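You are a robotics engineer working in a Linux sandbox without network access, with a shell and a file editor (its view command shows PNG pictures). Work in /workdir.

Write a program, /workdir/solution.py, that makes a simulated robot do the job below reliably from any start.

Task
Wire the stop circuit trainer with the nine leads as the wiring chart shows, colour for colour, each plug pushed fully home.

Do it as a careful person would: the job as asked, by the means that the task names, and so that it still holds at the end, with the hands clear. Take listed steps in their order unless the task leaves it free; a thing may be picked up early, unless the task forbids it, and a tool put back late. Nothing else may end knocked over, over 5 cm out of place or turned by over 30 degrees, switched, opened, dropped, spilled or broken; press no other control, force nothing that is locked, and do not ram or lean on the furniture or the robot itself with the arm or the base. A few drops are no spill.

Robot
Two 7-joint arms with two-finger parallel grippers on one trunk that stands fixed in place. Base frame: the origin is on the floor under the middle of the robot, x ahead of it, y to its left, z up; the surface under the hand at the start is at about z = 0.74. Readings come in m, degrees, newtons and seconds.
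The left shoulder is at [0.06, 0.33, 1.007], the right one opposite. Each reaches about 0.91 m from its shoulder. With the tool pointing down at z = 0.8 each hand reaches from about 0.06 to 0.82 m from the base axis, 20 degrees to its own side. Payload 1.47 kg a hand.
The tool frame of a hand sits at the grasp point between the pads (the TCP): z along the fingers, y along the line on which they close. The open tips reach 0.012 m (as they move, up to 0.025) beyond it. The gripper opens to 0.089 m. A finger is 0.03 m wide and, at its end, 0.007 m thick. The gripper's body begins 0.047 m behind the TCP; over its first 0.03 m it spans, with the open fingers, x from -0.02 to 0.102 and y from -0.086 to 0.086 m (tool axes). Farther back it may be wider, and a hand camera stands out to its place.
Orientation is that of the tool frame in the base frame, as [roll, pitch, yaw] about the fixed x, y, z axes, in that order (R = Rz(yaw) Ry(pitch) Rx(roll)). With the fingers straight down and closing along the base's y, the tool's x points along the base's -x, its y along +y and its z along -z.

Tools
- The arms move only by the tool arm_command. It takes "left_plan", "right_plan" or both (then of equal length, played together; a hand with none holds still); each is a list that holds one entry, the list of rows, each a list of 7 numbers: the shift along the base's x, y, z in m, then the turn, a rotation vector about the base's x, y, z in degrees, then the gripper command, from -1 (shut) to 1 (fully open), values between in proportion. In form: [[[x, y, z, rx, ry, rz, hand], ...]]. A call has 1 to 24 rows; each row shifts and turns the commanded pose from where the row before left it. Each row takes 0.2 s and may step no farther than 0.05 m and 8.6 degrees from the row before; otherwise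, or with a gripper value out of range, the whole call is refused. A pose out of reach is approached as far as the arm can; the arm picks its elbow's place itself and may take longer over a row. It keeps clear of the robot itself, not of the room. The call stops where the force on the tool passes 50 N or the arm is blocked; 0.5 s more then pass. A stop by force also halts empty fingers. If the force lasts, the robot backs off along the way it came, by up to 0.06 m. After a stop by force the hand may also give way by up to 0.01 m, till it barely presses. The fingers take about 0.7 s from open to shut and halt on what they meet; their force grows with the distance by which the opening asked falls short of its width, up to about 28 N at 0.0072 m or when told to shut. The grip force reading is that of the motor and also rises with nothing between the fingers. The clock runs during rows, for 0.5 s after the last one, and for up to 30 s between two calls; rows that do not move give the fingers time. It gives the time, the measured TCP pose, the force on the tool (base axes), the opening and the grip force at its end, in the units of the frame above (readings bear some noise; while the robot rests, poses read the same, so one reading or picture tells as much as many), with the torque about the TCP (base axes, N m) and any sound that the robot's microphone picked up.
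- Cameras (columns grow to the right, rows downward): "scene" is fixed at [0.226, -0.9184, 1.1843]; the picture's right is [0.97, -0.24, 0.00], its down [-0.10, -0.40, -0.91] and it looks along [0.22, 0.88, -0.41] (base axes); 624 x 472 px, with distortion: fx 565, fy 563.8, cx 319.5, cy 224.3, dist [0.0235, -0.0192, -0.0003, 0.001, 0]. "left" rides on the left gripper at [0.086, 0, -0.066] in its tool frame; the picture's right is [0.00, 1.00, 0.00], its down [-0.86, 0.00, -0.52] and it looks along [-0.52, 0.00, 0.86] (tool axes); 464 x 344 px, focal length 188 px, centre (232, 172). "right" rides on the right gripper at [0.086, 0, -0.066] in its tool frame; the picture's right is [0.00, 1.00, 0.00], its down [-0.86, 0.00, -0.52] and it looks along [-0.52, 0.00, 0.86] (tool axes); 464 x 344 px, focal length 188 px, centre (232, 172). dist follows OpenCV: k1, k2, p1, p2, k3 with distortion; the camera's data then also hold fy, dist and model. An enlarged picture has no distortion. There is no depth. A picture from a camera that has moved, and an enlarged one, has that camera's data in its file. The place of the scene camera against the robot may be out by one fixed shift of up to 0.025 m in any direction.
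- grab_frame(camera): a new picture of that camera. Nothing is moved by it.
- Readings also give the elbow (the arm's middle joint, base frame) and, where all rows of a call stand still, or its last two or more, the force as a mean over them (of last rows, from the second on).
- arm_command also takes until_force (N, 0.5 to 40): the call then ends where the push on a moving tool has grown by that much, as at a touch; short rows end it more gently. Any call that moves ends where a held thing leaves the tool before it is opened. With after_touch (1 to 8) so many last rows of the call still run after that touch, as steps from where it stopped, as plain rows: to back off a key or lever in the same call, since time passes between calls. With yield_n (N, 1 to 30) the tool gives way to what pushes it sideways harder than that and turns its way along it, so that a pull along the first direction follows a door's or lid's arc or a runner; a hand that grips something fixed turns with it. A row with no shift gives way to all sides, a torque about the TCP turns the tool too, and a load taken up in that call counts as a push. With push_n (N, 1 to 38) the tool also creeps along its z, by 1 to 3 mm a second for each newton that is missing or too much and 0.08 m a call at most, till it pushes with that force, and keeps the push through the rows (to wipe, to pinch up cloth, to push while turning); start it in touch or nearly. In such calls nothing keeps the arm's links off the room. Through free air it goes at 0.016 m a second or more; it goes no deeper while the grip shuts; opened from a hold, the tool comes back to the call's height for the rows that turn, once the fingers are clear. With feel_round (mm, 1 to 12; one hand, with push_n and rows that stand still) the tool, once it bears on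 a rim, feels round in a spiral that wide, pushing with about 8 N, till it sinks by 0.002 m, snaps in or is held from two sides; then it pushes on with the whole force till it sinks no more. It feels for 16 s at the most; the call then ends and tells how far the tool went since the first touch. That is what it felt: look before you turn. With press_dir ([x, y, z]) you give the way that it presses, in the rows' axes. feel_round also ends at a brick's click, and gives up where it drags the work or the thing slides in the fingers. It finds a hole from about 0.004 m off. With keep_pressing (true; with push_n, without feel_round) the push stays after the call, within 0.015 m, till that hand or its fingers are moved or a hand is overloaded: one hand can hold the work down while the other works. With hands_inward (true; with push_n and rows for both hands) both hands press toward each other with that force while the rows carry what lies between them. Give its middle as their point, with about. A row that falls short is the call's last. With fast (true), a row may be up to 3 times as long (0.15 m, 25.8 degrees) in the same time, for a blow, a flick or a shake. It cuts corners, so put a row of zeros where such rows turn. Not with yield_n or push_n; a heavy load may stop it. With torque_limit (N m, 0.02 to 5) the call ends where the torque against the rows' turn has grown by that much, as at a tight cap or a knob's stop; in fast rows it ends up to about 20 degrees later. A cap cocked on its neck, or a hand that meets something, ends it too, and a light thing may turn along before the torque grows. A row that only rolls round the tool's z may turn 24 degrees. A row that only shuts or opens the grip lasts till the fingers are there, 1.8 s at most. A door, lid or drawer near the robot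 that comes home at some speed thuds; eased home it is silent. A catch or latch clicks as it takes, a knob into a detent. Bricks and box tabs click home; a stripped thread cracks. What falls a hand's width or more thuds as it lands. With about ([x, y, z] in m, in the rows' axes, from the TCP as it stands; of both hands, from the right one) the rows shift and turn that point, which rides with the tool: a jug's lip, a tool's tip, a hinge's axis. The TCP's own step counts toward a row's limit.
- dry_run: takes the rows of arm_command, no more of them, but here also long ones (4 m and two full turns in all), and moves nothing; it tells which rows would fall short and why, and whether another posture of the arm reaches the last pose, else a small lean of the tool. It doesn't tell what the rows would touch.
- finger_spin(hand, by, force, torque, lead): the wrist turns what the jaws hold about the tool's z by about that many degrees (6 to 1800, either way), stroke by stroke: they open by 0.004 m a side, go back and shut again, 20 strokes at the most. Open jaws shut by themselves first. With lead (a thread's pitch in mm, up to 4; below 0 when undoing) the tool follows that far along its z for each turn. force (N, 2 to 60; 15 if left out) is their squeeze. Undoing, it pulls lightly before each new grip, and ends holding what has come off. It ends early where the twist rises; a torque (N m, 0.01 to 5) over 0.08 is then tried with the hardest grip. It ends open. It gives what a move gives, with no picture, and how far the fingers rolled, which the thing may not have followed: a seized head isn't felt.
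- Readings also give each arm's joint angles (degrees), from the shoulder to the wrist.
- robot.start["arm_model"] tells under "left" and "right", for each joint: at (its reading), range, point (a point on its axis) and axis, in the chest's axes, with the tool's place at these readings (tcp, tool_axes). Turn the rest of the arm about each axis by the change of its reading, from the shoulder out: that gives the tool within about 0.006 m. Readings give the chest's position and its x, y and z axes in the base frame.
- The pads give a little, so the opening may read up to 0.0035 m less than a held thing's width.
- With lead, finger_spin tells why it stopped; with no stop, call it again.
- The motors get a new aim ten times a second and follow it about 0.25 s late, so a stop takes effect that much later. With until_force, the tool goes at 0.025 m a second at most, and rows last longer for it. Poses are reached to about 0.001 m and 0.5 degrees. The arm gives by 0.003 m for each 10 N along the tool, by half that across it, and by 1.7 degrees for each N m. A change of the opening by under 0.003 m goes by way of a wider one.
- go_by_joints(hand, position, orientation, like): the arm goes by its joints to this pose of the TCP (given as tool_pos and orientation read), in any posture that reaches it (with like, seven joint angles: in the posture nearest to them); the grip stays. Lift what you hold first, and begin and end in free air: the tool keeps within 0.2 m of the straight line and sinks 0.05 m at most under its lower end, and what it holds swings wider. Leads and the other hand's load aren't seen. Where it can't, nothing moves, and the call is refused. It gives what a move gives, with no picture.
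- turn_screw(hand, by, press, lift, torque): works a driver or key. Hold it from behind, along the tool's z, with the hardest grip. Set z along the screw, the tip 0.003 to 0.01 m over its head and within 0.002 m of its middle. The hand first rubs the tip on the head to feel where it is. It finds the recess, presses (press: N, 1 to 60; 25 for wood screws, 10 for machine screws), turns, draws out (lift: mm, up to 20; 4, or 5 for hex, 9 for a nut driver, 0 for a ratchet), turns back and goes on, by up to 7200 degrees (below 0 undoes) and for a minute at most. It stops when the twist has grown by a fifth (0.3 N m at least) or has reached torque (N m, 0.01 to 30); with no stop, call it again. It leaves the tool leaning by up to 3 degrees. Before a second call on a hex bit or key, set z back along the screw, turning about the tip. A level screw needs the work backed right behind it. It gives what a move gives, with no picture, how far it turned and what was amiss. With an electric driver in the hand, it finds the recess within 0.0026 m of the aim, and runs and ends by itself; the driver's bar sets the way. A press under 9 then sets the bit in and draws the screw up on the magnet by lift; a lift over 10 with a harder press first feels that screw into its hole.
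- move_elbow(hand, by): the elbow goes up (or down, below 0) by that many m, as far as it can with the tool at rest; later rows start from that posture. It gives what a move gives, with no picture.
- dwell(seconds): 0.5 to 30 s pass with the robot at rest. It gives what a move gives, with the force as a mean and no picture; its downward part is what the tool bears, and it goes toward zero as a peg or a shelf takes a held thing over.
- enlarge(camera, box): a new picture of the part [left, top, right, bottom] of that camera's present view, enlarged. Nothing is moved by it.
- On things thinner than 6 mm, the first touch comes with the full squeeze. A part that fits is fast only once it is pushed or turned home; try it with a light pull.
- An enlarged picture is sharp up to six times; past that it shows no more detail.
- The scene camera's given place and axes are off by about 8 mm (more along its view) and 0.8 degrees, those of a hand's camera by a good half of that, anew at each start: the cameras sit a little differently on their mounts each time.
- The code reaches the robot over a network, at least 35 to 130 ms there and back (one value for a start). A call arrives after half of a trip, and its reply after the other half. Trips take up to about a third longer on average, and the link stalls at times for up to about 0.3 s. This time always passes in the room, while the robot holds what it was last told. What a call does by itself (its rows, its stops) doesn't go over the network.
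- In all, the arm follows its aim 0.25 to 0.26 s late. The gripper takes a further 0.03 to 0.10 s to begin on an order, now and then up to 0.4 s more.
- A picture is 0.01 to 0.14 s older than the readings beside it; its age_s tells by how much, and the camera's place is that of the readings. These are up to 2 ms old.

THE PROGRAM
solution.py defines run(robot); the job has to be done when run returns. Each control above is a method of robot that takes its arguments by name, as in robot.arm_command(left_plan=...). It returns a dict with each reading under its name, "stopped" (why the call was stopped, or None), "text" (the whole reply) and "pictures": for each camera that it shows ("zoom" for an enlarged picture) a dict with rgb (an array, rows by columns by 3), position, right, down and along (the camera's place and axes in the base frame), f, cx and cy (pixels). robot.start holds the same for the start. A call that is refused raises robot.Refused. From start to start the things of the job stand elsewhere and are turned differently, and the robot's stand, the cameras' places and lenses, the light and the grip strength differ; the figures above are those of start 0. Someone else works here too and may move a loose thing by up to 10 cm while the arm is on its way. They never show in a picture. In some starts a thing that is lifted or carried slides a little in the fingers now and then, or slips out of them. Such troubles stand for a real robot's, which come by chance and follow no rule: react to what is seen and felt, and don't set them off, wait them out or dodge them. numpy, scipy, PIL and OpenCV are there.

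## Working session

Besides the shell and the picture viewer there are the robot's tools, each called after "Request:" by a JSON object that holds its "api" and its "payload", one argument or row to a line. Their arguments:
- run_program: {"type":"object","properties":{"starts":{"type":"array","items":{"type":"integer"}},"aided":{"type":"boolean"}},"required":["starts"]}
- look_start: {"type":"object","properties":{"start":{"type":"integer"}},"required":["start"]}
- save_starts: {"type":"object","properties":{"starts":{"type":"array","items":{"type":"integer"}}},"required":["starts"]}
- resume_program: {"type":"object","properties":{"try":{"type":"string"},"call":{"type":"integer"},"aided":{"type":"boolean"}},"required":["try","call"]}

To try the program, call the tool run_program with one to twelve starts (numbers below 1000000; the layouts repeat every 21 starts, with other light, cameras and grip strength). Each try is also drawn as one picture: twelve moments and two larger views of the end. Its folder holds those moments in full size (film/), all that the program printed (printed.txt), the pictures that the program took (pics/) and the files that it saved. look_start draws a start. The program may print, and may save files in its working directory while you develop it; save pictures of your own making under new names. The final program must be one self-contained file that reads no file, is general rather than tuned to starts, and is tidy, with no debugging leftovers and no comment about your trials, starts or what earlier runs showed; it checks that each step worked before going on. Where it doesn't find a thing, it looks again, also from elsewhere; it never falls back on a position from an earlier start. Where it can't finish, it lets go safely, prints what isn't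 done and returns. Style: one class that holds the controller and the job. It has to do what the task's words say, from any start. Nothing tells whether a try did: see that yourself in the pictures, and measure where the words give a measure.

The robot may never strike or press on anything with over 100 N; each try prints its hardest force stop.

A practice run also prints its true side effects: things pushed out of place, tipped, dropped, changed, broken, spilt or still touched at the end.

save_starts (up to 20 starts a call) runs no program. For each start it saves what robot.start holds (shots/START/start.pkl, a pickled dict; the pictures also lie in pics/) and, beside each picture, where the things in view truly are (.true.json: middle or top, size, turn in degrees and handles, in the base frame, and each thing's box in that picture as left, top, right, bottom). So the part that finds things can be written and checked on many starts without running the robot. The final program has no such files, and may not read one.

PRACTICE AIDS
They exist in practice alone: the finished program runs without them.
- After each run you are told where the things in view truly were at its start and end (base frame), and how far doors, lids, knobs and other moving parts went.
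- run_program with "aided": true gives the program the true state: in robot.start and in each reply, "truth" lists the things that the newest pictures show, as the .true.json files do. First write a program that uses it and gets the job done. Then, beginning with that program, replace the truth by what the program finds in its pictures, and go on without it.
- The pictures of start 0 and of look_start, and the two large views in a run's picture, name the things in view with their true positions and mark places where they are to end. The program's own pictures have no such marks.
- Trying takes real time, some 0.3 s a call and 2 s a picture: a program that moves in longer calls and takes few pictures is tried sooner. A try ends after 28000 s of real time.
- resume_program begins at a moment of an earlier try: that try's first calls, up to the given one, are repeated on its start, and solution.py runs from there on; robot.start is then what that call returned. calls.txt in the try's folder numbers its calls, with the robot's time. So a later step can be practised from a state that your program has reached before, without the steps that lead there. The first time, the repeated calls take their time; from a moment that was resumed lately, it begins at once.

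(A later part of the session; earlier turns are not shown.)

```bash
cd /workdir; sed -n 1,330p dev/job.py
```

```text
from see import *


class Job(See):
    WIRING = (("green", "D", "H"), ("green", "C", "G"), ("yellow", "B", "F"), ("yellow", "A", "E"),
              ("black", "P", "OUT"), ("blue", "R", "N"), ("blue", "M", "V-"), ("red", "K", "IN"), ("red", "J", "V+"))
    UP = np.array([0.0, 0.0, 1.0])
    ZONES = (-0.33, -0.03, 0.27)
    HOVER = 0.16
    TILT, PIVOT, LAST = 52, 0.005, 81
    TRIES = 90

    def start(self):
        self.seated, self.failures, self.spot = {}, [], None

    # ------------------------------------------------------------ looking round

    def nearest_hand(self, point):
        """The hand that sees a place best; the working one unless the other is much nearer."""
        far = {h: np.linalg.norm((self.arms[h]["point"][0] - point)[:2]) for h in self.HANDS}
        return min(self.HANDS, key=lambda h: max(far[h], 0.5) - 0.09 * (h == self.working))

    def survey(self, colours, centres):
        """A coarse model of the leads round some places of the bench."""
        views, centres = [], np.array(centres)
        for centre in sorted(centres, key=lambda c: c[1], reverse=self.working == "left"):
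            views += self.inspect(self.nearest_hand(centre), centre, 0.58)
        return self.model_of(views, colours, centres.min(0) - 0.29, centres.max(0) + 0.29)

    def close_up(self, hand, colour, point, span=0.2):
        """A fine model of what lies round a point."""
        views = self.inspect(hand, point, span)
        return self.model_of(views, [colour], point - 0.42 * span, point + 0.42 * span)

    def model_of(self, views, colours, low, high):
        scene = self.carve(views, low, high)
        scene.plugs = [p for p in self.find_plugs(scene, colours) if not self.socket_of(p.centre)]
        scene.all = np.vstack(scene.points)
        scene.colours = np.concatenate([np.full(len(p), k) for k, p in enumerate(scene.points)])
        self.show(scene)
        return scene

    def socket_of(self, point):
        return next((n for n in self.seated if np.linalg.norm(point - self.sockets[n] - 0.015 * self.UP) < 0.014), None)

    def burial(self, scene, colour, path):
        """About how many cables of other colours lie across a cable's path."""
        theirs, own = scene.all[scene.colours != colour], scene.points[colour]
        path = np.linspace(path[:-1], path[1:], 2, endpoint=False).swapaxes(0, 1).reshape(-1, 3)
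        columns = (cKDTree(p[:, :2]).query_ball_point(path[:, :2], r) for p, r in ((theirs, 0.002), (own, 0.005)))
        over = np.zeros(len(path))
        for k, (above, below) in enumerate(zip(*columns)):
            heights = own[below, 2][np.abs(own[below, 2] - path[k, 2]) < 0.008]
            if len(above) >= 4:
                over[k] = np.clip((theirs[above, 2].mean() - np.mean([path[k, 2], *heights])) / 0.003, 0, 1)
        runs, n = ndimage.label(ndimage.binary_closing(over > 0, np.ones(3)))
        return sum(min(1.0, over[runs == k + 1].sum() / 1.5) for k in range(n))

    # ------------------------------------------------------------ grips

    def solid(self, points, margin=0.0):
        """Height of what is fixed under points, with the plugs that are in their sockets."""
        height = self.floor(points, margin)
        for name in self.seated:
            near = np.linalg.norm((points - self.sockets[name])[..., :2], axis=-1) < 0.007 + margin
            height = np.where(near, self.FACE + self.BARREL + 0.003, height)
        return height

    def lowest_tips(self, pose, opening, margin=0.0015):
        """How low the finger tips can come at this pose without touching what is fixed."""
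        u, v = np.mgrid[-0.015:0.0151:0.005, -1:1.01:0.125].reshape(2, -1)
        shapes = [(np.c_[u, v * (opening / 2 + thick)], rise) for thick, rise in ((0.007, 0), (0.01, 0.004), (0.013, 0.008), (0.045, 0.036))]
        shapes.append((np.mgrid[-0.02:0.103:0.01, -0.086:0.087:0.01].reshape(2, -1).T, 0.069))
        points, rises = np.vstack([p for p, _ in shapes]), np.concatenate([np.full(len(p), rise) for p, rise in shapes])
        return (self.solid(pose[:3] + points @ self.axes(pose)[:, :2].T, margin) - rises).max()

    def crowding(self, points, pose, opening, between):
        """About how many millimetres of cable are in the fingers' way; between weighs what lies between them."""
        u, v, h = ((points - pose[:3]) @ self.axes(pose) * [1, 1, -1] + [0, 0, self.TIPS]).T
        v = np.abs(v) - opening / 2
        weight = np.select([(v < -0.001) & (h > 0), (v < 0.0075) & (h > 0), (v < 0.0135) & (h > 1.3 * (v - 0.007)) & (h > 0),
                            (v < 0.03) & (h > 0.036)], [between, 1, 0.4, 0.05])
        weight = weight * np.clip((0.017 - np.abs(u)) / 0.003, 0, 1) * np.where(h > 0.02, 0.4, 1)
        return weight.sum() / 5

    def mistrust(self, point):
        """A cost for taking hold where that has failed lately."""
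        return 7 * sum(np.linalg.norm(point - p) < 0.015 for p in self.failures[-12:])

    def plug_grips(self, scene, plug):
        """Ways to take a plug by its rear with the fingers pointing down."""
        near = np.linalg.norm((scene.all - plug.rear)[:, :2], axis=1) < 0.05
        points, own = scene.all[near], scene.colours[near] == plug.colour
        raised = points - np.outer(np.clip(points[:, 2] - plug.centre[2], -0.006, 0.012), self.UP) * 0.7
        outlet = plug.rear + self.OUTLET * plug.axis
        itself = (self.apart(raised, plug.rear, plug.axis, self.BARREL) < np.where(own, 0.0092, 0.0075)) | \
            own & (self.apart(raised, outlet, plug.outlet, 0.016) < 0.0055)
        points, grips = points[~itself], []
        if plug.axis[2] < -0.94:
            ways = [(plug.rear + 0.006 * plug.axis, self.bearing(plug.outlet) + turn, 0.018, plug.rear[2] - 0.013, 0.005, cost)
                    for turn, cost in ((90, 0), (-90, 0), (60, 1), (120, 1), (-60, 1), (-120, 1), (180, 4), (0, 4))]
        elif plug.axis[2] < 0.3:
            level, side = self.unit(plug.axis * [1, 1, 0]), self.across(plug.axis)[0]
            steep = np.clip(-plug.axis[2] / 0.7, 0, 1)
            middle = plug.rear + 0.0075 * plug.axis
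            ways = [(middle - 0.0075 * level + shift * side, self.bearing(-plug.axis), opening, middle[2] - 0.003 - 0.002 * steep, 0.001,
                     (0.019 - opening) * 500 + abs(shift) * 800 + 10 * max(0, plug.axis[2]))
                    for opening, shift in ((0.019, 0), (0.016, 0), (0.016, 0.001), (0.016, -0.001))]
        else:
            ways = []
        for point, yaw, opening, wanted, spare, cost in ways:
            pose = np.r_[point[:2], 0, yaw, 0, 0]
            tips = max(wanted, self.lowest_tips(pose, opening) + 0.0003)
            pose[2] = tips + self.TIPS
            if tips < wanted + spare:
                cost += self.crowding(points, pose, opening, 0.7) + self.mistrust(plug.centre) + 10 * max(0, 0.2 - plug.margin)
                grips.append(Record(pose=pose, opening=opening, plug=plug, colour=plug.colour, point=plug.centre, cost=cost))
        return grips

    def cable_grips(self, scene, colour, marks):
        """Ways to take a cable at marks: a point, the way on from its plug, and the length back to that plug."""
        grips = []
        for mark, way, slack in marks:
            near = np.linalg.norm((scene.all - mark)[:, :2], axis=1) < 0.04
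            points, own = scene.all[near], scene.colours[near] == colour
            piece = points[own & (np.linalg.norm((points - mark) * [1, 1, 0.7], axis=1) < 0.006)]
            if len(piece) < 4 or abs(way[2]) > 0.7:
                continue
            point = piece.mean(0)
            point -= (point - mark) @ way * way
            offset = points - point - np.outer((points - point) @ way, way)
            itself = own & (np.linalg.norm(offset * [1, 1, 0.5], axis=1) < 0.0045)
            for opening in (0.016, 0.011):
                pose = np.r_[point[:2], 0, self.bearing(way), 0, 0]
                lowest = self.lowest_tips(pose, opening) + 0.0004
                tips = max(point[2] - 0.006, lowest)
                pose[2] = tips + self.TIPS
                if tips < point[2] - 0.0025 or tips < self.floor(point) + 0.0005:
                    cost = self.crowding(points[~itself], pose, opening, np.where(own[~itself], 0.4, 1)) + self.mistrust(point)
                    cost += 300 * (0.016 - opening) + 1.5 * (tips == lowest) + 3 * abs(way[2]) + 45 * abs(slack - 0.04)
                    grips += [Record(pose=pose + [0, 0, 0, turn, 0, 0], opening=opening, plug=None, colour=colour, point=point,
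                                     mark=(mark, way, slack), turn=turn, cost=cost) for turn in (0, 180)]
        return grips

    def marks_on(self, path, backward=False):
        """Marks along a traced cable, for a plug at its start or at its end."""
        marks = []
        for k in range(3, len(path) - 3, 2):
            way, length = self.unit(path[k + 2] - path[k - 2]), 0.012 + 0.005 * k
            mark = (path[k], -way, self.LEAD - length) if backward else (path[k], way, length)
            marks += [mark] * (0.025 < mark[2] < 0.27)
        return marks

    def loose_marks(self, scene, colour, known):
        """Marks on stretches of cable of the colour that lie apart from the known paths."""
        points, marks = scene.points[colour], []
        if len(points):
            tree = cKDTree(points)
            _, first = np.unique(np.round(points / 0.02), axis=0, return_index=True)
            for point in points[first][cKDTree(np.vstack([[9, 9, 9], *known])).query(points[first])[0] > 0.02]:
                piece = points[tree.query_ball_point(point, 0.018)]
                if len(piece) > 25:
                    sizes, ways = np.linalg.eigh(np.cov(piece.T))
                    marks += [(piece.mean(0), ways[:, 2], 0.19)] * bool(sizes[2] > 8 * sizes[1])
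        return marks

    def best_grip(self, grips, socket):
        """The best of the grips with the hand for it; a plug's hand has to reach the socket too."""
        grips, found = sorted(grips, key=lambda g: g.cost)[:24], []
        for hand in self.HANDS if grips else ():
            q, strain = self.postures(hand, np.array([g.pose for g in grips]), False)
            for grip, posture, s in zip(grips, q, strain):
                there = self.service[hand, socket]
                if s < 0.9 and (there < 0.9 or not grip.plug):
                    cost = grip.cost + 3 * s + 2 * min(there, 1.5) + 0.5 * (hand != self.working)
                    found.append(Record(**{**vars(grip), "cost": cost}, hand=hand, posture=posture, socket=socket))
        return min(found, key=lambda g: g.cost, default=None)

    def rate_hands(self):
        """How awkward each socket is for each hand."""
        self.service = {
            (hand, name): self.postures(hand, np.array([np.r_[place[:2], z, yaw, 0, 0] for yaw in (90, -90) for z in (0.09, 0.2)]), False)[1].max()
            for hand in self.HANDS for name, place in self.sockets.items()}

    def refine(self, guess):
        """Look closely at what a grip is to take; gives the best grip there, or None."""
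        scene = self.close_up(guess.hand, guess.colour, guess.point)
        if guess.plug:
            plugs = [p for p in scene.plugs if np.linalg.norm(p.centre - guess.point) < 0.014 and p.quality > 0.55]
            grips = [g for p in sorted(plugs, key=lambda p: -p.quality)[:1] for g in self.plug_grips(scene, p)]
        else:
            grips = self.cable_grips(scene, guess.colour, [m for m in guess.marks if np.linalg.norm(m[0] - guess.point) < 0.045])
        grip = self.best_grip(grips, guess.socket)
        self.note("refined", self.told(grip))
        return grip

    def descend(self, hand, grip):
        """Bring the open fingers down round the thing; false if something stops them."""
        lifted = lambda z: grip.pose + np.r_[z * self.UP, 0, 0, 0]
        self.engage(hand)
        if not self.reach(hand, lifted(self.HOVER - grip.pose[2]), grip.posture):
            return False
        self.move(hand, opening=grip.opening)
        if self.move(hand, lifted(0.045), step=0.03, rest=1) and self.move(hand, lifted(0.003), step=0.004, until_force=3):
            for share in (0.8, 0.7):
                miss = grip.pose[:3] - self.pose(hand)[:3]
                if np.abs(miss).max() > 0.0005 and not self.reading["stopped"]:
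                    self.move(hand, self.aimed(hand) + np.r_[miss * (share, share, 1), 0, 0, 0], step=0.0015, until_force=3)
        self.note("descended", self.pose(hand) - grip.pose, self.force(hand), bool(self.reading["stopped"]))
        return self.pose(hand)[2] - grip.pose[2] < (0.0012 if grip.plug else 0.003)

    def take(self, hand, grip):
        """Take hold of a plug or a cable and lift it a little; gives how it is held, or None."""
        plug, held = grip.plug, Record(colour=grip.colour, widths=(0.0105, 0.0135) if grip.plug else (0.0012, 0.0048))
        if self.descend(hand, grip):
            self.move(hand, opening=0.0)
            self.note("closed", self.width(hand))
            if plug:
                pose = self.pose(hand)
                held.rear, held.outlet = (plug.rear - pose[:3]) @ self.axes(pose) * [1, 0, 1], plug.outlet @ self.axes(pose)
                held.axis = self.unit(plug.axis @ self.axes(pose) * [1, 0, 1])
                held.anchor = self.PIVOT, self.UP, (held.rear + self.PIVOT * held.axis)[2]
            if self.holding(hand, held) and self.rise(hand, 0.03, step=0.005, until_force=12) and self.holding(hand, held):
                return held
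            self.note("not taken", self.width(hand), self.force(hand), self.reading["stopped"])
        self.let_go(hand, max(grip.opening, self.width(hand) + 0.005))
        return None

    def let_go(self, hand, opening=0.024):
        """Open the fingers and draw them up."""
        self.move(hand, opening=opening)
        self.rise(hand, 0.035, step=0.01)
        self.rise(hand, max(0, self.HOVER - self.pose(hand)[2]), step=0.03, opening=0.05)

    def rise(self, hand, by, **options):
        return self.move(hand, self.aimed(hand) + np.r_[by * self.UP, 0, 0, 0], **options)

    def holding(self, hand, held):
        return held.widths[0] < self.width(hand) < held.widths[1]

    # ------------------------------------------------------------ turning a plug upright

    def stations(self, scene, near):
        """Places on the panel's walls where a pin can bear, the best first."""
        x0, x1, y0, y1, _ = self.PANEL
        places = [((x, y, 0), yaw) for y in np.arange(y0 + 0.02, y1 - 0.01, 0.02) for x, yaw in ((x1, 0), (x0, 180))]
        places += [((x, y, 0), yaw) for x in np.arange(x0 + 0.02, x1 - 0.01, 0.02) for y, yaw in ((y1, 90), (y0, -90))]
        points, found = scene.all[scene.all[:, 2] > 0.012], []
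        for place, yaw in places:
            out = self.heading(yaw)
            u, v, z = ((points - place) @ np.array([out, np.cross(self.UP, out), self.UP]).T).T
            swept = (np.abs(v) < 0.022) & (u < 0.065) & (z > 0.012 + 0.45 * u.clip(0) - 1.2 * u.clip(None, 0)) | \
                (np.abs(v) < 0.09) & (u > -0.14) & (u < 0.1) & (z > 0.085)
            far = max(np.linalg.norm((place + 0.03 * out - p)[:2]) for p in near)
            seen = len(self.showing(scene.views, place + 0.01 * out + 0.02 * self.UP))
            cost = swept.sum() / 15 + 10 * far + 150 * max(0, far - 0.26) + 2 * max(0, 3 - seen) + (1, 0, 3)[abs(yaw) // 90]
            cost += 3 * (self.floor(place - 0.03 * out, 0.02) > 0.045)
            found.append(Record(place=np.array(place), yaw=yaw, cost=cost))
        return sorted(found, key=lambda s: s.cost)

    def pivot_path(self, held, station):
        """Poses that bear the pin on a wall and swing the hand over it till the plug hangs along the fingers."""
        pitch, out = np.degrees(np.arctan2(held.axis[2], -held.axis[0])), self.heading(station.yaw)
        first, poses = np.clip(self.TILT - pitch, 0, 55), []
        for turned in np.linspace(pitch, self.LAST, 10):
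            slope = np.radians(min(first + turned, 84 + turned / 15))
            pose = np.r_[0, 0, 0, station.yaw, np.degrees(slope) - turned, 0]
            tip = station.place + 0.0019 * out + (0.02 + 0.004 * turned / 90) * self.UP
            lever = (self.LENGTH - self.PIVOT) * (np.cos(slope) * out + np.sin(slope) * self.UP)
            pose[:3] = tip + lever - self.axes(pose) @ (held.rear + self.PIVOT * held.axis)
            poses.append(pose)
        clear = poses[0] + np.r_[0.007 * out, 0, 0, 0]
        return np.array([np.r_[clear[:2], self.HOVER, clear[3:]], clear] + poses)

    def upright(self, held):
        return -0.38 < held.axis[0] < 0.3 and held.axis[2] > 0.9

    @staticmethod
    def swing(held, axis):
        """Note that the held plug has turned between the pads."""
        angle = np.arctan2(axis[0], axis[2]) - np.arctan2(held.axis[0], held.axis[2])
        held.axis, held.outlet = axis, Rotation.from_rotvec([0, angle, 0]).apply(held.outlet)

    def pivot(self, hand, held, station):
        """Turn the held plug in the fingers; the hand is over the station."""
        path = self.pivot_path(held, station)
        self.move(hand, path[1] + np.r_[0.03 * self.UP, 0, 0, 0], step=0.03)
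        done = self.move(hand, path[1], step=0.005, until_force=4) and self.move(hand, path[2:], step=0.004, until_force=14)
        pose = self.pose(hand)
        self.note("pivoted", done, self.force(hand), self.width(hand))
        if done:
            out, turn = self.heading(station.yaw), self.axes(pose)
            held.anchor = 0.044, out @ turn, out @ (station.place - pose[:3]) + 0.0019
            axis = self.heading(180 - self.LAST)[[0, 2, 1]]
            held.rear = held.rear + self.PIVOT * (held.axis - axis)
            self.swing(held, axis)
        self.move(hand, self.aimed(hand) + np.r_[0.003 * self.heading(station.yaw) + 0.03 * self.UP, 0, 0, 0], step=0.015)
        self.rise(hand, self.HOVER - self.pose(hand)[2], step=0.025)
        return done and self.holding(hand, held)

    # ------------------------------------------------------------ plugging in

    def carry_pose(self, held, tip, yaw):
        """The pose that holds the plug upright with its tip at a point."""
        pose = np.r_[0, 0, 0, yaw, np.degrees(np.arctan2(-held.axis[0], held.axis[2])), 0]
        pose[:3] = tip - self.axes(pose) @ (held.rear + self.LENGTH * held.axis)
        return pose

    def check_hold(self, hand, held, view=None):
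        """Look how the plug sits in the fingers; false if it isn't seen there."""
        view = view or self.look(hand, self.point_of(hand, held, 0.018), 0.115)
        pose = self.to_pose(hand, *view["tool"])
        place, turn, (s, normal, level) = pose[:3], self.axes(pose), held.anchor
        anchor = s, turn @ normal, turn @ normal @ place + level
        rear, axis, clear, tip = self.gauge(view, held.colour, place + turn @ held.rear, turn @ held.axis, anchor)
        self.note("hold", ((rear - place) @ turn * 1000).round(1), "angle", np.degrees(np.arcsin((axis @ turn)[:2])).round(1),
                  "tip", ((rear + self.LENGTH * axis - place) @ turn * 1000).round(1), round(clear, 2), tip)
        if clear < 0.35:
            return False
        held.rear, held.view = (rear - place) @ turn, view
        self.swing(held, axis @ turn)
        return True

    def plain_spot(self, scene, held, socket, yaw):
        """A pose near the socket at which the hand's camera sees the plug against the bare panel."""
        pose = self.carry_pose(held, self.sockets[socket] + 0.045 * self.UP, yaw)
        points = pose[:3] + (held.rear + np.array([-0.008, 0.034, 0.044, 0.052])[:, None] * held.axis) @ self.axes(pose).T
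        eye = pose[:3] + self.axes(pose) @ self.EYE
        behind = eye + (points - eye) * ((self.FACE - eye[2]) / (points[:, 2:] - eye[2]))
        busy = self.print.copy()
```

```bash
cd /workdir; sed -n 330,640p dev/job.py; cat dev/rig.py dev/dbg.py dev/vis.py dev/log.sh dev/t_p.py dev/t_g.py dev/t_f.py dev/t_h.py
```

```text
        busy = self.print.copy()
        cells = lambda p: tuple(np.moveaxis(np.clip((p[..., :2] - self.PANEL[:4:2]) * 2000, 0, (399, 839)).astype(int), -1, 0))
        busy[cells(scene.all[scene.all[:, 2] > self.FACE])] = 1
        busy[[0, -1]] = busy[:, [0, -1]] = 1
        for name in self.seated:
            busy[cells(self.sockets[name] + np.linspace(0, 0.6, 20)[:, None] * (behind[2] - points[2]))] = 1
        room = cv2.distanceTransform(1 - busy, cv2.DIST_L2, 3) / 2000
        shifts = np.mgrid[-0.07:0.0701:0.0025, -0.07:0.0701:0.0025, 0:1].reshape(3, -1).T
        score = room[cells(behind + shifts[:, None])].clip(0, 0.011) @ [1 if held.colour == 4 else 0.3, 1, 1, 1]
        return pose + np.r_[shifts[np.argmax(score - 0.03 * np.linalg.norm(shifts, axis=1))], 0, 0, 0]

    def point_of(self, hand, held, s=See.LENGTH):
        """Where a point of the held plug's axis is; the tip, unless told otherwise."""
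        pose = self.pose(hand)
        return pose[:3] + self.axes(pose) @ (held.rear + s * held.axis)

    def trim(self, hand, held, tip):
        """Bring the pin's tip to a point by small steps, as the arm's joints stick a little."""
        for k in range(4):
            miss = tip - self.point_of(hand, held)
            if np.linalg.norm(miss[:2]) < 0.0005 + 0.0001 * k and abs(miss[2]) < 0.001:
                break
            self.move(hand, self.aimed(hand) + np.r_[miss * (0.7 if k else 1), 0, 0, 0], step=0.004)

    def insert(self, hand, held, socket, yaw, scene):
        """Feel the pin's height on the socket's rim, then push it in; true once it is well in."""
        place = self.sockets[socket]
        self.move(hand, self.plain_spot(scene, held, socket, yaw), step=0.03, rest=2)
        if not self.holding(hand, held) or not self.check_hold(hand, held) or not self.upright(held):
            return False
        rim = place - 0.006 * self.axes(self.pose(hand))[:, 1] * np.sign(held.outlet[1] + 1e-6)
        self.move(hand, [self.carry_pose(held, rim + z * self.UP, yaw) for z in (0.04, 0.009)], step=0.02, rest=1)
        self.move(hand, self.carry_pose(held, rim - 0.009 * self.UP, yaw), step=0.0013, until_force=2)
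        if not self.reading["stopped"]:
            return False
        pose = self.pose(hand)
        self.note("touch", self.point_of(hand, held) - rim, self.force(hand))
        held.anchor = self.LENGTH, self.axes(pose)[2], self.FACE - pose[2]
        if not self.check_hold(hand, held, held.view):
            return False
        for dx, dy in ((0, 0), (0, 0), (0.0015, 0), (-0.0015, 0), (0, 0.0015), (0, -0.0015)):
            aim = place + self.axes(pose)[:, :2] @ (dx, dy) * [1, 1, 0]
            self.move(hand, [self.aimed(hand) + np.r_[0.004 * self.UP, 0, 0, 0]] + [self.carry_pose(held, aim + z * self.UP, yaw) for z in (0.005, 0.003)], step=0.004)
            self.trim(hand, held, aim + 0.0018 * self.UP)
            self.note("trimmed", self.point_of(hand, held) - place)
            self.rise(hand, -0.009, step=0.0013, until_force=3.5)
            self.note("entered", self.point_of(hand, held) - place, self.force(hand))
            if not self.holding(hand, held):
                return False
            if self.FACE - self.point_of(hand, held)[2] > 0.0035:
                self.move(hand, self.carry_pose(held, aim - 0.021 * self.UP, yaw), step=0.002, until_force=8)
                self.note("pushed", self.point_of(hand, held) - place, self.force(hand))
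                return self.FACE - self.point_of(hand, held)[2] > 0.008
        return False

    def press_home(self, hand, socket, yaw):
        """Press on the plug with shut fingers; gives how far it then stands proud."""
        top = np.r_[self.sockets[socket] + (self.BARREL + self.TIPS) * self.UP, yaw, 0, 0]
        lifted = lambda z: top + np.r_[z * self.UP, 0, 0, 0]
        self.move(hand, lifted(0.02), step=0.02)
        self.move(hand, opening=0.0)
        self.move(hand, lifted(-0.004), step=0.003, until_force=4)
        proud = -1
        if self.reading["stopped"]:
            self.move(hand, rest=9, push_n=22)
            self.note("pressed", self.pose(hand) - top, self.force(hand))
            self.move(hand, lifted(0.012), rest=1)
            self.aim[hand] = self.measured(hand)
            self.move(hand, lifted(0.005), step=0.004)
            self.move(hand, lifted(-0.004), step=0.001, until_force=2)
            proud = self.pose(hand)[2] - top[2] if self.reading["stopped"] else -1
        self.note("proud", socket, proud)
        self.move(hand, lifted(0.02))
        return proud

    # ------------------------------------------------------------ carrying

    def bare_places(self, scene, hand):
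        """Places on the table with a cost for laying a plug there."""
        spots = np.mgrid[-0.11:0.24:0.01, -0.55:0.45:0.01, 0:1].reshape(3, -1).T
        spots = spots[self.solid(spots, 0.03) == 0]
        seen = sum(self.read(v, v["hidden"], spots, 9.0) < 0.005 for v in scene.views)
        room = cKDTree(np.vstack([scene.all[:, :2], np.full((12, 2), 9)])).query(spots[:, :2], 12)[0][:, -1].clip(0, 0.09)
        walls = sum(self.solid(spots, margin) > 0.01 for margin in (0.04, 0.05, 0.06, 0.07, 0.08))
        reach = np.linalg.norm((spots - self.arms[hand]["point"][0])[:, :2], axis=1)
        cost = -100 * room + 0.8 * walls + 3 * (seen < 2) + 60 * (-0.07 - spots[:, 0]).clip(0)
        return spots, cost + 60 * (reach - 0.55).clip(0) + 60 * (0.27 - reach).clip(0)

    def landing_spot(self, scene, hand, socket):
        """A bare place on the table for a lead's free plug, within the lead's reach of the socket."""
        spots, cost = self.bare_places(scene, hand)
        far = np.linalg.norm((spots - self.sockets[socket])[:, :2], axis=1)
        return spots[np.argmin(cost + 5 * far + 150 * (far - 0.27).clip(0))]

    def socket_yaws(self, held):
        """Yaws of the hand at the socket, the best first: the cable is to leave toward the near edge."""
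        turn = np.degrees(np.arctan2(held.outlet[1], held.outlet[0]))
        return [180 + turn + d for d in (0, 20, -20, 40, -40, 60, -60, 90, -90)]

    def lift_free(self, hand, spot):
        """Lift the held lead till it hangs free over the spot."""
        here, shoulder, paths = self.aimed(hand), self.arms[hand]["point"][0], []
        away = (here[:3] - shoulder) * [1, 1, 0]
        for top, far in ((0.54, 0.6), (0.54, 0.5), (0.5, 0.55), (0.5, 0.42)):
            above = shoulder + self.unit(away) * np.clip(np.linalg.norm(away), 0.3, far)
            for tilt, turn in ((0, 0), (30, 0), (55, 0), (30, 40), (30, -40)):
                first = self.wrap(self.bearing(away) + turn - here[3])
                for yaw in here[3] + np.array([first, first - 360 * np.sign(first)]):
                    end = yaw + self.wrap(self.bearing(spot - shoulder) - self.bearing(away))
                    paths.append([here, np.r_[here[:2], 0.14, here[3:]], np.r_[above[:2], top, yaw, tilt, 0], np.r_[spot[:2], top, end, tilt, 0]])
        strain = self.follow(hand, np.tile(self.joints(hand), (len(paths), 1)), np.array(paths))[1]
        path = paths[int(np.argmin(strain.clip(0.7) + 0.003 * np.arange(len(paths))))]
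        self.note("lift", strain.min(), np.round(path[2], 2))
        return strain.min() < 1 and self.move(hand, path[1:3], until_force=5, unwound=True) and self.move(hand, path[3], step=0.02, rest=4)

    def swing_to(self, hand, options, high, **guard):
        """Go to the first of the options (lists of poses) that the arm can follow, turning the hand at a high place."""
        here = self.aimed(hand)
        for k, poses in enumerate(options):
            poses = np.array(poses, float)
            poses[:, 3] += here[3] + self.wrap(poses[0, 3] - here[3]) - poses[0, 3]
            for whole in (0, -360 * np.sign(poses[0, 3] - here[3])):
                poses[:, 3] += whole
                turn = abs(poses[0, 3] - here[3])
                way = [np.r_[high, (here[3] + poses[0, 3]) / 2, 0, 0]] * bool(turn > 60) + [poses[0]]
                if turn < 320 and self.follow(hand, self.joints(hand)[None], np.array([[here, *way, *poses[1:]]]))[1][0] < 0.97:
                    return k if self.move(hand, way, step=0.02, unwound=True, **guard) else None
        self.note("no swing", here, np.degrees(self.joints(hand)).round())
        return None

    def put_down(self, hand, held, spot):
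        """Lay what is held on the table, at the spot if the arm gets there, and let go."""
        self.note("put down", self.width(hand))
        if self.holding(hand, held):
            self.rise(hand, max(0, self.HOVER - self.pose(hand)[2]), step=0.02, until_force=5)
            yaws = self.aimed(hand)[3] + np.array([0, 45, -45, 90, -90, 135, -135, 180])
            if spot is not None:
                self.swing_to(hand, ([np.r_[spot[:2], z, yaw, 0, 0] for z in (0.13, 0.03)] for yaw in yaws), np.r_[spot[:2], 0.25])
            here = self.aimed(hand)
            low = np.r_[here[:2], self.lowest_tips(here, 0.03, 0.005) + self.TIPS + 0.005, here[3], 0, 0]
            if self.travel(hand, low + np.r_[0.06 * self.UP, 0, 0, 0], step=0.02):
                self.move(hand, low, step=0.004, until_force=2)
        self.let_go(hand, 0.03)
        return False

    def lay_out(self, grip, scene, tether):
        """Take a lead by its cable and lay its plug on a bare place."""
        hand, slack = grip.hand, grip.mark[2]
        held = self.take(hand, grip)
        if held is None:
            return False
        self.spot = spot = self.landing_spot(scene, hand, grip.socket if tether is None else tether.socket)
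        if tether:
            tail = tether.rear * [1, 1, 0]
            free = self.rise(hand, max(0, self.HOVER - 0.03 - self.pose(hand)[2]), until_force=5)
        else:
            spots, cost = self.bare_places(scene, hand)
            tail = spots[np.argmin(cost + 60 * np.abs(np.linalg.norm(spots - spot, axis=1) - 0.24))]
            free = self.lift_free(hand, tail) and self.rise(hand, self.LEAD - slack - self.pose(hand)[2], step=0.015)
        self.note("lay out", free, spot, tail, self.width(hand))
        if not free or not self.holding(hand, held):
            return self.put_down(hand, held, None)
        way = self.unit(spot - tail)
        high, low = spot - 0.03 * way + (slack + 0.08) * self.UP, spot - 0.85 * slack * way
        low[2] = self.solid(low, 0.03) + 0.05
        options = [[np.r_[high, yaw, 0, 0], np.r_[low, yaw, 0, 0]] for yaw in self.bearing(-way) + grip.turn + np.array([0, 40, -40, 80, -80, 120, -120])]
        k = self.swing_to(hand, options, (self.aimed(hand)[:3] + high) / 2, **({"until_force": 5} if tether else {}))
        if k is not None:
            self.move(hand, options[k][1], step=0.005, until_force=3)
        here = self.aimed(hand)
        self.move(hand, np.r_[here[:2], self.lowest_tips(here, 0.02, 0.005) + self.TIPS + 0.006, here[3:]], step=0.005, until_force=2)
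        self.let_go(hand)
        self.peek(hand, spot, 0.6)
        return k is not None

    def plug_in(self, grip, scene, tether):
        """Take a plug, turn it upright and put it into its socket."""
        hand, socket, place = grip.hand, grip.socket, self.sockets[grip.socket]
        held = self.take(hand, grip)
        if held is None:
            return False
        self.check_hold(hand, held)
        if tether:
            anchor, self.spot = tether.rear, self.landing_spot(scene, hand, tether.socket)
            free = self.rise(hand, self.HOVER - self.pose(hand)[2], until_force=5)
        else:
            anchor = self.spot = self.landing_spot(scene, hand, socket)
            free = self.lift_free(hand, self.spot)
            self.peek(hand, self.pose(hand)[:3] - 0.25 * self.UP, 0.8)
            free = free and self.rise(hand, 0.40 - self.pose(hand)[2], step=0.015)
        self.note("spot", self.spot, free, self.width(hand))
        if not free or not self.holding(hand, held):
            return self.put_down(hand, held, None)
        high = np.r_[anchor[:2] + 0.3 * (place - anchor)[:2], 0.24 if tether else 0.3]
        if not self.upright(held):
            stations = self.stations(scene, (anchor, place))[:14]
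            k = self.swing_to(hand, (self.pivot_path(held, s)[[0, 1, 6, 11]] for s in stations), high)
            self.note("station", k, k is not None and stations[k])
            if k is None or not self.holding(hand, held) or not self.pivot(hand, held, stations[k]):
                return self.put_down(hand, held, self.spot)
        yaws = self.socket_yaws(held)
        k = self.swing_to(hand, ([self.carry_pose(held, place + z * self.UP, yaw) for z in (0.08, 0)] for yaw in yaws), high - 0.04 * self.UP)
        self.note("yaw", k)
        if k is None or not self.insert(hand, held, socket, yaws[k], scene):
            self.peek(hand, place, 0.2)
            return self.put_down(hand, held, self.spot)
        outlet = self.unit(self.axes(self.pose(hand)) @ held.outlet * [1, 1, 0])
        self.move(hand, opening=0.02)
        self.rise(hand, 0.025, step=0.01)
        proud = self.press_home(hand, socket, yaws[k])
        if proud > -0.003:
            self.seated[socket] = Record(colour=grip.colour, rear=place + self.BARREL * self.UP, axis=-self.UP, outlet=outlet,
                                         socket=socket, home=proud < 0.001)
        self.rise(hand, self.HOVER + 0.02 - self.pose(hand)[2], opening=self.SPAN)
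        self.peek(hand, place, 0.5)
        return socket in self.seated

    # ------------------------------------------------------------ the job

    def choices(self, scene, plug, marks, socket, extra):
        """The best grip on a plug and the best on its cable, with an extra cost."""
        direct = plug and self.best_grip(self.plug_grips(scene, plug), socket)
        cable = self.best_grip(self.cable_grips(scene, self.colour_of(socket), marks), socket)
        found = [(extra + more, g) for more, g in ((0, direct), (6, cable)) if g]
        for more, grip in found:
            grip.marks, grip.extra = marks, more
        return [g for _, g in found]

    def colour_of(self, socket):
        return next(self.COLOURS.index(lead[0]) for lead in self.WIRING if socket in lead[1:])

    def attempt(self, grips, scene, tether):
        """Go through the most promising grips till one is borne out by a close look, and use it."""
        grips = sorted(grips, key=lambda g: g.cost + g.extra)
        self.note("choices", *[self.told(g) for g in grips[:5]])
        for k, guess in enumerate(grips[:4]):
            grip = self.refine(guess)
            rival = min([g.cost + g.extra for g in grips[k + 1:4]] + [np.inf])
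            if grip and grip.cost < (12 if grip.plug else 30) and (grip.cost < guess.cost + 3 or grip.cost + guess.extra < rival + 3):
                done = self.plug_in(grip, scene, tether) if grip.plug else self.lay_out(grip, scene, tether)
                self.note("RESULT", "plug" if grip.plug else "cable", grip.socket, done)
                self.failures += [] if done else [grip.point]
                return
            self.failures.append(guess.point)

    def disorder(self, lead):
        """How much a lead's cable would lie in the way of the sockets still empty."""
        empty = np.array([p for n, p in self.sockets.items() if n not in self.seated and n not in lead[1:]] or [[9, 9, 9]])
        return sum((np.exp(-((empty[:, 1] - y) / 0.06) ** 2) * (empty[:, 0] < x - 0.01)).sum() for x, y, _ in map(self.sockets.get, lead[1:]))

    def begin_lead(self, leads):
        """Choose among the leads still to do the one that comes best, and work on its first plug."""
        leads = list({lead[0]: lead for lead in leads[::-1]}.values())
        least = min(map(self.disorder, leads))
        leads = [lead for lead in leads if self.disorder(lead) < least + 3]
        scene = self.survey([self.colour_of(lead[1]) for lead in leads], [(0.06, y, 0) for y in self.ZONES])
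        grips = []
        for lead in leads:
            colour, extra = self.colour_of(lead[1]), 4 * (self.disorder(lead) - least)
            plugs = [p for p in scene.plugs if p.colour == colour and p.quality > 0.5]
            for plug in plugs:
                doubt, partner, path = self.trace(scene, plug, [p for p in plugs if p is not plug])
                buried = self.burial(scene, colour, path)
                stuck = partner is not None and partner.axis[2] < -0.94
                self.note("lead", lead, plug.centre.round(3), "doubt %.0f buried %.1f" % (doubt, buried), partner and partner.centre.round(3))
                grips += self.choices(scene, plug, self.marks_on(path), lead[1], extra + 5 * buried + 9 * stuck + 12 * max(0, 0.75 - plug.quality))
            fixed = [self.trace(scene, p, [q for q in self.seated.values() if q is not p])[2] for p in self.seated.values() if p.colour == colour]
            grips += self.choices(scene, None, self.loose_marks(scene, colour, fixed), lead[1], extra + 15)
        self.attempt(grips, scene, None)

    def finish_lead(self, tether, socket):
        """Work on the loose plug of the lead whose other plug is in."""
        scene = self.survey([tether.colour], [np.r_[-0.02, (self.sockets[tether.socket][1] + self.spot[1]) / 2, 0]])
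        doubt, plug, path = self.trace(scene, tether, scene.plugs)
        self.note("partner", doubt, plug and plug.centre, self.spot)
        marks = self.marks_on(self.trace(scene, plug, [tether])[2]) if plug else self.marks_on(path, True)
        self.attempt(self.choices(scene, plug, marks, socket, 0), scene, tether)

    def wire(self):
        for _ in range(self.TRIES):
            self.note("=====", list(self.seated))
            half = [(a, b) for _, *ends in self.WIRING for a, b in (ends, ends[::-1]) if a in self.seated and b not in self.seated]
            leads = [lead for lead in self.WIRING if lead[1] not in self.seated and lead[2] not in self.seated]
            if half:
                self.finish_lead(self.seated[half[0][0]], half[0][1])
            elif leads:
                self.begin_lead(leads)
            else:
                break

    def run(self):
        self.start()
        self.learn_print(self.set_up())
        self.rate_hands()
        self.wire()
        for hand in self.HANDS:
            self.park(hand)

    def show(self, scene):
        pass

    def peek(self, hand, point, span):
        pass

    def told(self, g):
        return g and "<%s %s %s %s %s c%.1f+%.1f>" % (
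            self.COLOURS[g.colour], "plug" if g.plug else "cable%.0f" % (1000 * g.mark[2]), g.socket, g.hand, (g.point * 1000).round().astype(int), g.cost, getattr(g, "extra", 0))
import sys; sys.path.insert(0,'/workdir/dev')
from job import *; from dbg import *
import vis, traceback
class T(Dbg,Job):
    def show(s,scene):
        os.makedirs('scenes',exist_ok=True)
        hi=scene.low[:2]+np.array(scene.votes.shape[1:])*s.CELL
        px=0.001 if hi[1]-scene.low[1]>0.4 else 0.0005
        cv2.imwrite('scenes/%04d.png'%s.ncalls,vis.top(s,scene,px=px,lo=scene.low[:2],hi=hi))
        s.note('scene',[v['call'] for v in scene.views][::4],' '.join('(%.0f,%.0f,%.0f q%.0f m%.0f)'%(*p.centre*1000,p.quality*100,p.margin*100) for p in scene.plugs))
        s.dump()
    def peek(s,hand,point,span): s.side(point,span)
import pickle, time, numpy as np, os
np.set_printoptions(precision=4,suppress=True,linewidth=220)
class Dbg:
    """mixin: log to log.txt, keep views"""
    def note(self,*w):
        with open('log.txt','a') as f: print('[%4d %6.1f %5.0f]'%(getattr(self,'ncalls',0),self.reading.get('time_s',0),time.process_time()),*w,file=f)
    def extra(self):
        return [l[:200] for l in self.reading['text'].split('\n') if not l.startswith(('left_','right_','chest','time','stops so')) and 'allow a turn' not in l]
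    def command(self,hand,rows,**o):
        ok=super().command(hand,rows,**o); self.ncalls=getattr(self,'ncalls',0)+1
        e=self.extra()
        if e or getattr(self,'verbose',0): self.note('  cmd',hand,len(rows),o or '',self.pose(hand).round(4),'w',self.width(hand),'F',self.force(hand).round(1),np.degrees(self.joints(hand)).round(0) if getattr(self,'verbose',0)>1 else '',e or '')
        return ok
    def jump(self,hand,pose,q=None):
        ok=super().jump(hand,pose,q); self.ncalls=getattr(self,'ncalls',0)+1
        e=self.extra()
        if e or getattr(self,'verbose',0): self.note('  jump',hand,ok,self.pose(hand).round(3),np.degrees(self.joints(hand)).round(0),e or '')
        return ok
    def picture(self,hand,box):
        v=super().picture(hand,box); self.ncalls=getattr(self,'ncalls',0)+1; v['call']=self.ncalls
        os.makedirs('views',exist_ok=True); pickle.dump({k:x for k,x in v.items() if k!='rgb'}|{'rgb':v['rgb']},open('views/%04d.pkl'%self.ncalls,'wb'))
        return v
    def dump(self,name=None):
        d={k:v for k,v in self.__dict__.items() if k not in('robot',)}
        d['reading']={k:v for k,v in self.reading.items() if k!='pictures'}
        pickle.dump(d,open(name or 'state_%04d.pkl'%self.ncalls,'wb'))
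    @classmethod
    def load(cls,path,robot=None):
        s=cls.__new__(cls); s.__dict__.update(pickle.load(open(path,'rb'))); s.robot=robot
        if robot is not None and 'left_tool_pos' in robot.start: s.reading=robot.start
        return s
    def side(self,p,span=0.12):
        c=self.scene_cam; w=self.turn@np.array(p[:3])+self.origin-np.array(c['position'])
        z=w@c['along']; u=c['cx']+c['f']*(w@c['right'])/z; v=c['cy']+c['f']*(w@c['down'])/z; h=np.clip(c["f"]*span/z/2,52,310)
        u=np.clip(u,h,624-h); v=np.clip(v,h*.756,472-h*.756)
        im=self.robot.enlarge(camera='scene',box=[int(u-h),int(v-h*.756),int(u+h),int(v+h*.756)])['pictures']['zoom']
        self.ncalls+=1; os.makedirs('views',exist_ok=True)
        import cv2
        pickle.dump(dict(rgb=cv2.resize(im['rgb'],(464,344)),call=self.ncalls,hand='scene'),open('views/%04d.pkl'%self.ncalls,'wb'))
    @property
    def scene_cam(self):
        k=int(os.getcwd().split('start')[-1])%21
        return pickle.load(open('/workdir/shots/%d/start.pkl'%k,'rb'))['pictures']['scene']
import sys,glob,json,time; sys.path.insert(0,'/workdir/dev')
from see import *; from dbg import *; from mont import mont
from mosaic import mosaic, views
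BGR=[(0,220,255),(0,200,0),(255,80,0),(0,0,255),(255,0,255)]
def likeim(v):
    im=np.einsum('khw,kc->hwc',v['like'],np.array(BGR,float)); im[v['hidden']>1]=60; im[v['murky']]=im[v['murky']]*0.3+40
    return im.clip(0,255).astype(np.uint8)
def draw(s,v,plugs=(),lines=()):
    im=v['rgb'][...,::-1].copy(); P=lambda p:(s.project(v,p).clip(-9999,9999)*16).astype(np.int32)
    for p in plugs:
        for q in P(s.contour(s.camera(v)[0],p.rear,p.axis)[0]): cv2.circle(im,tuple(q),16,(255,255,255),-1,shift=4)
        cv2.polylines(im,[P(np.array([p.rear+.048*p.axis,p.rear+.021*p.axis,p.rear+.021*p.axis+.015*p.outlet]))],False,(255,255,0),1,shift=4)
    for l in lines: cv2.polylines(im,[P(l)],False,(255,255,255),1,shift=4)
    return im
def top(s,scene,lines=(),px=0.001,lo=(-0.2,-0.62),hi=(0.36,0.52)):
    sh=np.ceil((np.array(hi)-lo)/px).astype(int); im=np.full((*sh,3),40,np.uint8)
    P=lambda p:np.round((np.array(hi)-np.asarray(p)[...,:2])/px).astype(np.int32)[...,::-1]
    for b in (s.PANEL,s.RAIL): cv2.rectangle(im,tuple(P([b[0],b[2]])),tuple(P([b[1],b[3]])),(80,80,80),-1)
    for q in s.sockets.values(): cv2.circle(im,tuple(P(q)),int(0.008/px),(20,20,20),-1)
    pts=np.vstack([np.c_[p,np.full(len(p),k)] for k,p in enumerate(scene.points)]); pts=pts[np.argsort(pts[:,2])]
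    u=P(pts); ok=(u>=0).all(1)&(u[:,0]<sh[1]-4)&(u[:,1]<sh[0]-4); col=np.array(BGR)[pts[:,3].astype(int)]*np.clip(0.45+pts[:,2:3]*9,0,1)
    n=int(round(s.CELL/px))
    for i in range(n):
        for j in range(n): im[u[ok,1]+i,u[ok,0]+j]=col[ok]
    for p in scene.plugs:
        cv2.polylines(im,[P([p.rear+.048*p.axis,p.rear,p.rear+.021*p.axis,p.rear+.021*p.axis+.015*p.outlet])],False,(255,255,255),1); cv2.circle(im,tuple(P(p.rear)),3,(255,255,255))
        cv2.putText(im,'%d'%(p.quality*100),tuple(P(p.centre)+[8,-8]),0,0.35,(255,255,255))
    for l in lines: cv2.polylines(im,[np.ascontiguousarray(P(l))],False,(255,255,255),1)
    return im
#!/bin/bash
# log.sh RUN_DIR [from to] : compact log
grep -vE "the force on the tool changed|^\[.*\] (lead|calibrated|trainer|scene)" /workdir/runs/$1/log.txt | awk -v a=${2:-0} -v b=${3:-99999} '{n=substr($0,2,4)+0} /^\[/{on=(n>=a&&n<=b)} on' | sed -E 's/^\[ *([0-9]+) +([0-9]+)\.[0-9] +[0-9]+\]/\1/; s/  +/ /g; s/\[ /[/g; s/namespace//; s/array//g; s/np.float64//g; s/([0-9]\.[0-9]{4})[0-9]+/\1/g' | cut -c1-${4:-230}
# t_p.py RUN a b cols scale : scene-camera peeks
from vis import *
a=sys.argv; ims=[]
for v in views('/workdir/runs/'+a[1],int(a[2]),int(a[3])):
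    if v['hand']=='scene':
        im=v['rgb'][...,::-1].copy(); cv2.putText(im,str(v['call']),(4,22),0,0.8,(255,0,255),2); ims.append(im)
mont(ims,'/workdir/pics/a.png',int(a[4]),float(a[5]))
from vis import *
ims=[]
for a in sys.argv[3:]:
    r,cs=a.split(':')
    for c in map(int,cs.split(',')):
        v=pickle.load(open('/workdir/runs/%s/views/%04d.pkl'%(r,c),'rb')); im=v['rgb'][...,::-1].copy()
        if sys.argv[2][-1]=='c': im=im[:,120:344]
        im=np.ascontiguousarray((255*(im/255.)**0.7).astype(np.uint8)); cv2.putText(im,str(c),(4,22),0,0.8,(255,0,255),2); ims.append(im)
mont(ims,'/workdir/pics/a.png',int(sys.argv[1]),float(sys.argv[2].rstrip('c')))
from vis import *
ims=[]
for d in sys.argv[1:]:
    d,n=d.split(':'); d='/workdir/runs/'+d; sc=sorted(glob.glob(d+'/scenes/*.png'))[int(n)]; c=int(sc[-8:-4])
    ims+=[v['rgb'][...,::-1] for v in views(d,c-2,c)]+[cv2.resize(cv2.imread(sc),(344,344))]
ims=[np.pad(i,((0,0),(0,464-i.shape[1]),(0,0))) for i in ims]
mont(ims,'/workdir/pics/a.png',3,0.9)
# offline: begin_lead on a stored survey
from rig import *
import t_b,sys
class O(T):
    def note(s,*a): print(*a)
    def show(s,sc): pass
    def survey(s,colours,centres): return s.model_of(s.V,colours,np.array([-1,-1]),np.array([1,1]))
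    def attempt(s,grips,scene,tether):
        print(*[s.told(g) for g in sorted(grips,key=lambda g:g.cost+g.extra)[:6]],sep='\n'); s.sc=scene
for k in map(int,sys.argv[2:]):
    s,V=t_b.load(k,sys.argv[1]); s.__class__=O; s.V=V; s.start(); t=time.time(); s.rate_hands(); print(k,{n:(round(s.service['left',n],1),round(s.service['right',n],1)) for n in 'DHEKRP'})
    s.begin_lead(list(s.WIRING)); print(time.time()-t)
    cv2.imwrite('/workdir/pics/a.png',vis.top(s,s.sc))
```

View /workdir/start0/pics/000_scene.png

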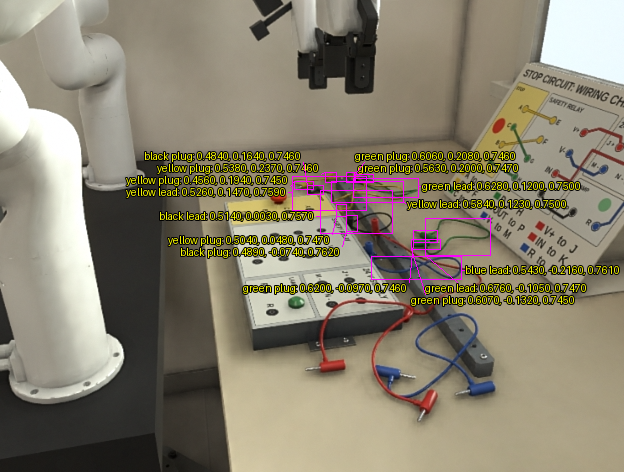

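```bash
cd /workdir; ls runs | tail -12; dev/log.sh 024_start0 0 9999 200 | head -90
```

```text
020_start1
021_start1
022_start1
022_start4
023_start1
023_start2
023_start4
023_start7
024_start0
024_start1
024_start2
024_start4
32 ===== []
57 choices <green plug D left [168 -32 6] c3.1+0.0> <green cable67 D right [195 -70 16] c7.8+6.0> <green cable47 D right [214 24 18] c8.1+6.0> <blue plug R right [91 -389 6] c3.9+12.3> <green plug D r
65 refined <green plug D left [168 -32 5] c0.9+0.0>
72 descended [0.0007 -0.0002 0.0002 0.1096 -0.2 0. ] [-0.0002 -0.4 0.2 ] False
73 closed 0.0123
75 hold [-4.7 0.3 22.3] angle [-85.9 -1.1] tip [-52.5 -0.6 25.6] 0.22 True
75 lift 0.2431 [0.01 0.1 0.54 318.92 30. 0. ]
79 spot [-0.07 0.25 0. ] True 0.0123
80 station 0 (place=([-0.13 , 0.165, 0. ]), yaw=90, cost=(1.0547))
83 pivoted True [0.3011 1.9998 -0.5 ] 0.0117
86 yaw 0
88 hold [11.3 -0.7 5. ] angle [-28. 2.6] tip [-11.3 1.4 47.4] 0.22 False
89 put down 0.0117
96 RESULT plug D False
96 ===== []
121 choices <blue plug R right [92 -389 5] c3.6+12.3> <green cable67 D right [-60 243 34] c4.8+13.6> <blue cable97 R right [103 -142 25] c6.3+14.2> <blue cable67 R right [60 -332 16] c2.4+18.3> <blue 
129 refined <blue plug R right [93 -389 6] c3.5+0.0>
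135 descended [0.0001 0.0006 -0.0002 -0.1559 -0.2 -0.1 ] [-0.4999 0.1003 -0.2 ] False
136 closed 0.0126
138 hold [-1.3 0.3 22.3] angle [-88.1 -1.3] tip [-49.3 -0.7 21.1] 0.46 True
138 lift 0.0 [0.11 -0.39 0.54 -17.85 30. 0. ]
142 spot [-0.07 -0.45 0. ] True 0.0126
143 station 3 (place=([-0.15 , -0.235, 0. ]), yaw=180, cost=(9.4150))
146 pivoted True [-4.8004 -0.6973 -0.9 ] 0.012
150 yaw 0
152 hold [-6.3 -0.2 9.5] angle [-10.5 1.9] tip [-15.1 1.4 56.6] 0.46 False
154 touch [-0.0008 -0.0014 0.0024] [-0.1001 -0.1999 0.5 ]
154 hold [-10.8 -0.5 11.5] angle [-2.7 1. ] tip [-13.1 0.4 59.4] 0.51 True
157 trimmed [0.0004 -0.0001 0.0019]
158 entered [0.0002 0.0003 -0.0062] [0.6 -0.0003 0.1 ]
159 pushed [0.0001 -0.0003 -0.013 ] [0.6003 0.4997 -0.5 ]
165 cmd right 9 {'push_n': 22} [-0.1183 -0.2257 0.0896 85.268 -0.2 -0.4 ] w 0.0 F [-4.7 -0.5 14.4] ['heard: snap']
165 pressed [0.0017 -0.0007 -0.0006 0.1637 -0.2 -0.4 ] [-4.7003 -0.4974 14.4 ]
168 proud R -0.0004
171 RESULT plug R True
171 ===== ['R']
179 partner 41.3645 None [-0.07 -0.45 0. ]
179 choices <blue cable188 N right [-53 -337 21] c13.1+6.0>
187 refined <blue cable188 N right [-53 -337 20] c13.2+0.0>
193 descended [-0.0003 -0.0001 -0.0005 -360.1385 -0. 0. ] [-0.3003 -0.4998 -0.5 ] False
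194 closed 0.0024
196 lay out True [-0.07 -0.48 0. ] [-0.12 -0.225 0. ] 0.0024
205 RESULT cable N True
205 ===== ['R']
213 partner 69.1444 None [-0.07 -0.48 0. ]
213 choices
213 ===== ['R']
221 partner 68.2691 None [-0.07 -0.48 0. ]
221 choices
```

```bash
cd /workdir/dev; rm -f ../pics/a.png; ls ../runs/024_start0/views | tr '\n' ' '; echo; ls ../runs/024_start2/views | tr '\n' ' '; python t_g.py 3 0.9 024_start0:171,175,179,205,209,213 024_start2:205,212,216
```

```text
0003.pkl 0005.pkl 0007.pkl 0009.pkl 0011.pkl 0013.pkl 0015.pkl 0017.pkl 0020.pkl 0022.pkl 0024.pkl 0026.pkl 0028.pkl 0030.pkl 0032.pkl 0034.pkl 0036.pkl 0038.pkl 0040.pkl 0042.pkl 0044.pkl 0046.pkl 0048.pkl 0051.pkl 0053.pkl 0055.pkl 0057.pkl 0059.pkl 0061.pkl 0063.pkl 0065.pkl 0075.pkl 0078.pkl 0088.pkl 0089.pkl 0098.pkl 0100.pkl 0102.pkl 0104.pkl 0107.pkl 0109.pkl 0111.pkl 0113.pkl 0115.pkl 0117.pkl 0119.pkl 0121.pkl 0123.pkl 0125.pkl 0127.pkl 0129.pkl 0138.pkl 0141.pkl 0152.pkl 0171.pkl 0173.pkl 0175.pkl 0177.pkl 0179.pkl 0181.pkl 0183.pkl 0185.pkl 0187.pkl 0205.pkl 0207.pkl 0209.pkl 0211.pkl 0213.pkl 0215.pkl 0217.pkl 0219.pkl 0221.pkl 
0003.pkl 0005.pkl 0007.pkl 0009.pkl 0011.pkl 0013.pkl 0015.pkl 0017.pkl 0020.pkl 0022.pkl 0024.pkl 0026.pkl 0028.pkl 0030.pkl 0032.pkl 0034.pkl 0036.pkl 0038.pkl 0040.pkl 0042.pkl 0044.pkl 0046.pkl 0048.pkl 0051.pkl 0053.pkl 0055.pkl 0057.pkl 0059.pkl 0061.pkl 0063.pkl 0065.pkl 0067.pkl 0069.pkl 0071.pkl 0073.pkl 0085.pkl 0087.pkl 0089.pkl 0091.pkl 0094.pkl 0096.pkl 0098.pkl 0100.pkl 0102.pkl 0104.pkl 0106.pkl 0108.pkl 0111.pkl 0113.pkl 0115.pkl 0117.pkl 0135.pkl 0137.pkl 0139.pkl 0141.pkl 0143.pkl 0146.pkl 0148.pkl 0150.pkl 0152.pkl 0154.pkl 0156.pkl 0158.pkl 0160.pkl 0162.pkl 0164.pkl 0167.pkl 0176.pkl 0179.pkl 0189.pkl 0205.pkl 0207.pkl 0209.pkl 0212.pkl 0214.pkl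 0216.pkl 0218.pkl 0220.pkl 0229.pkl 0232.pkl 0242.pkl 0244.pkl 0246.pkl 0250.pkl 0254.pkl 
```

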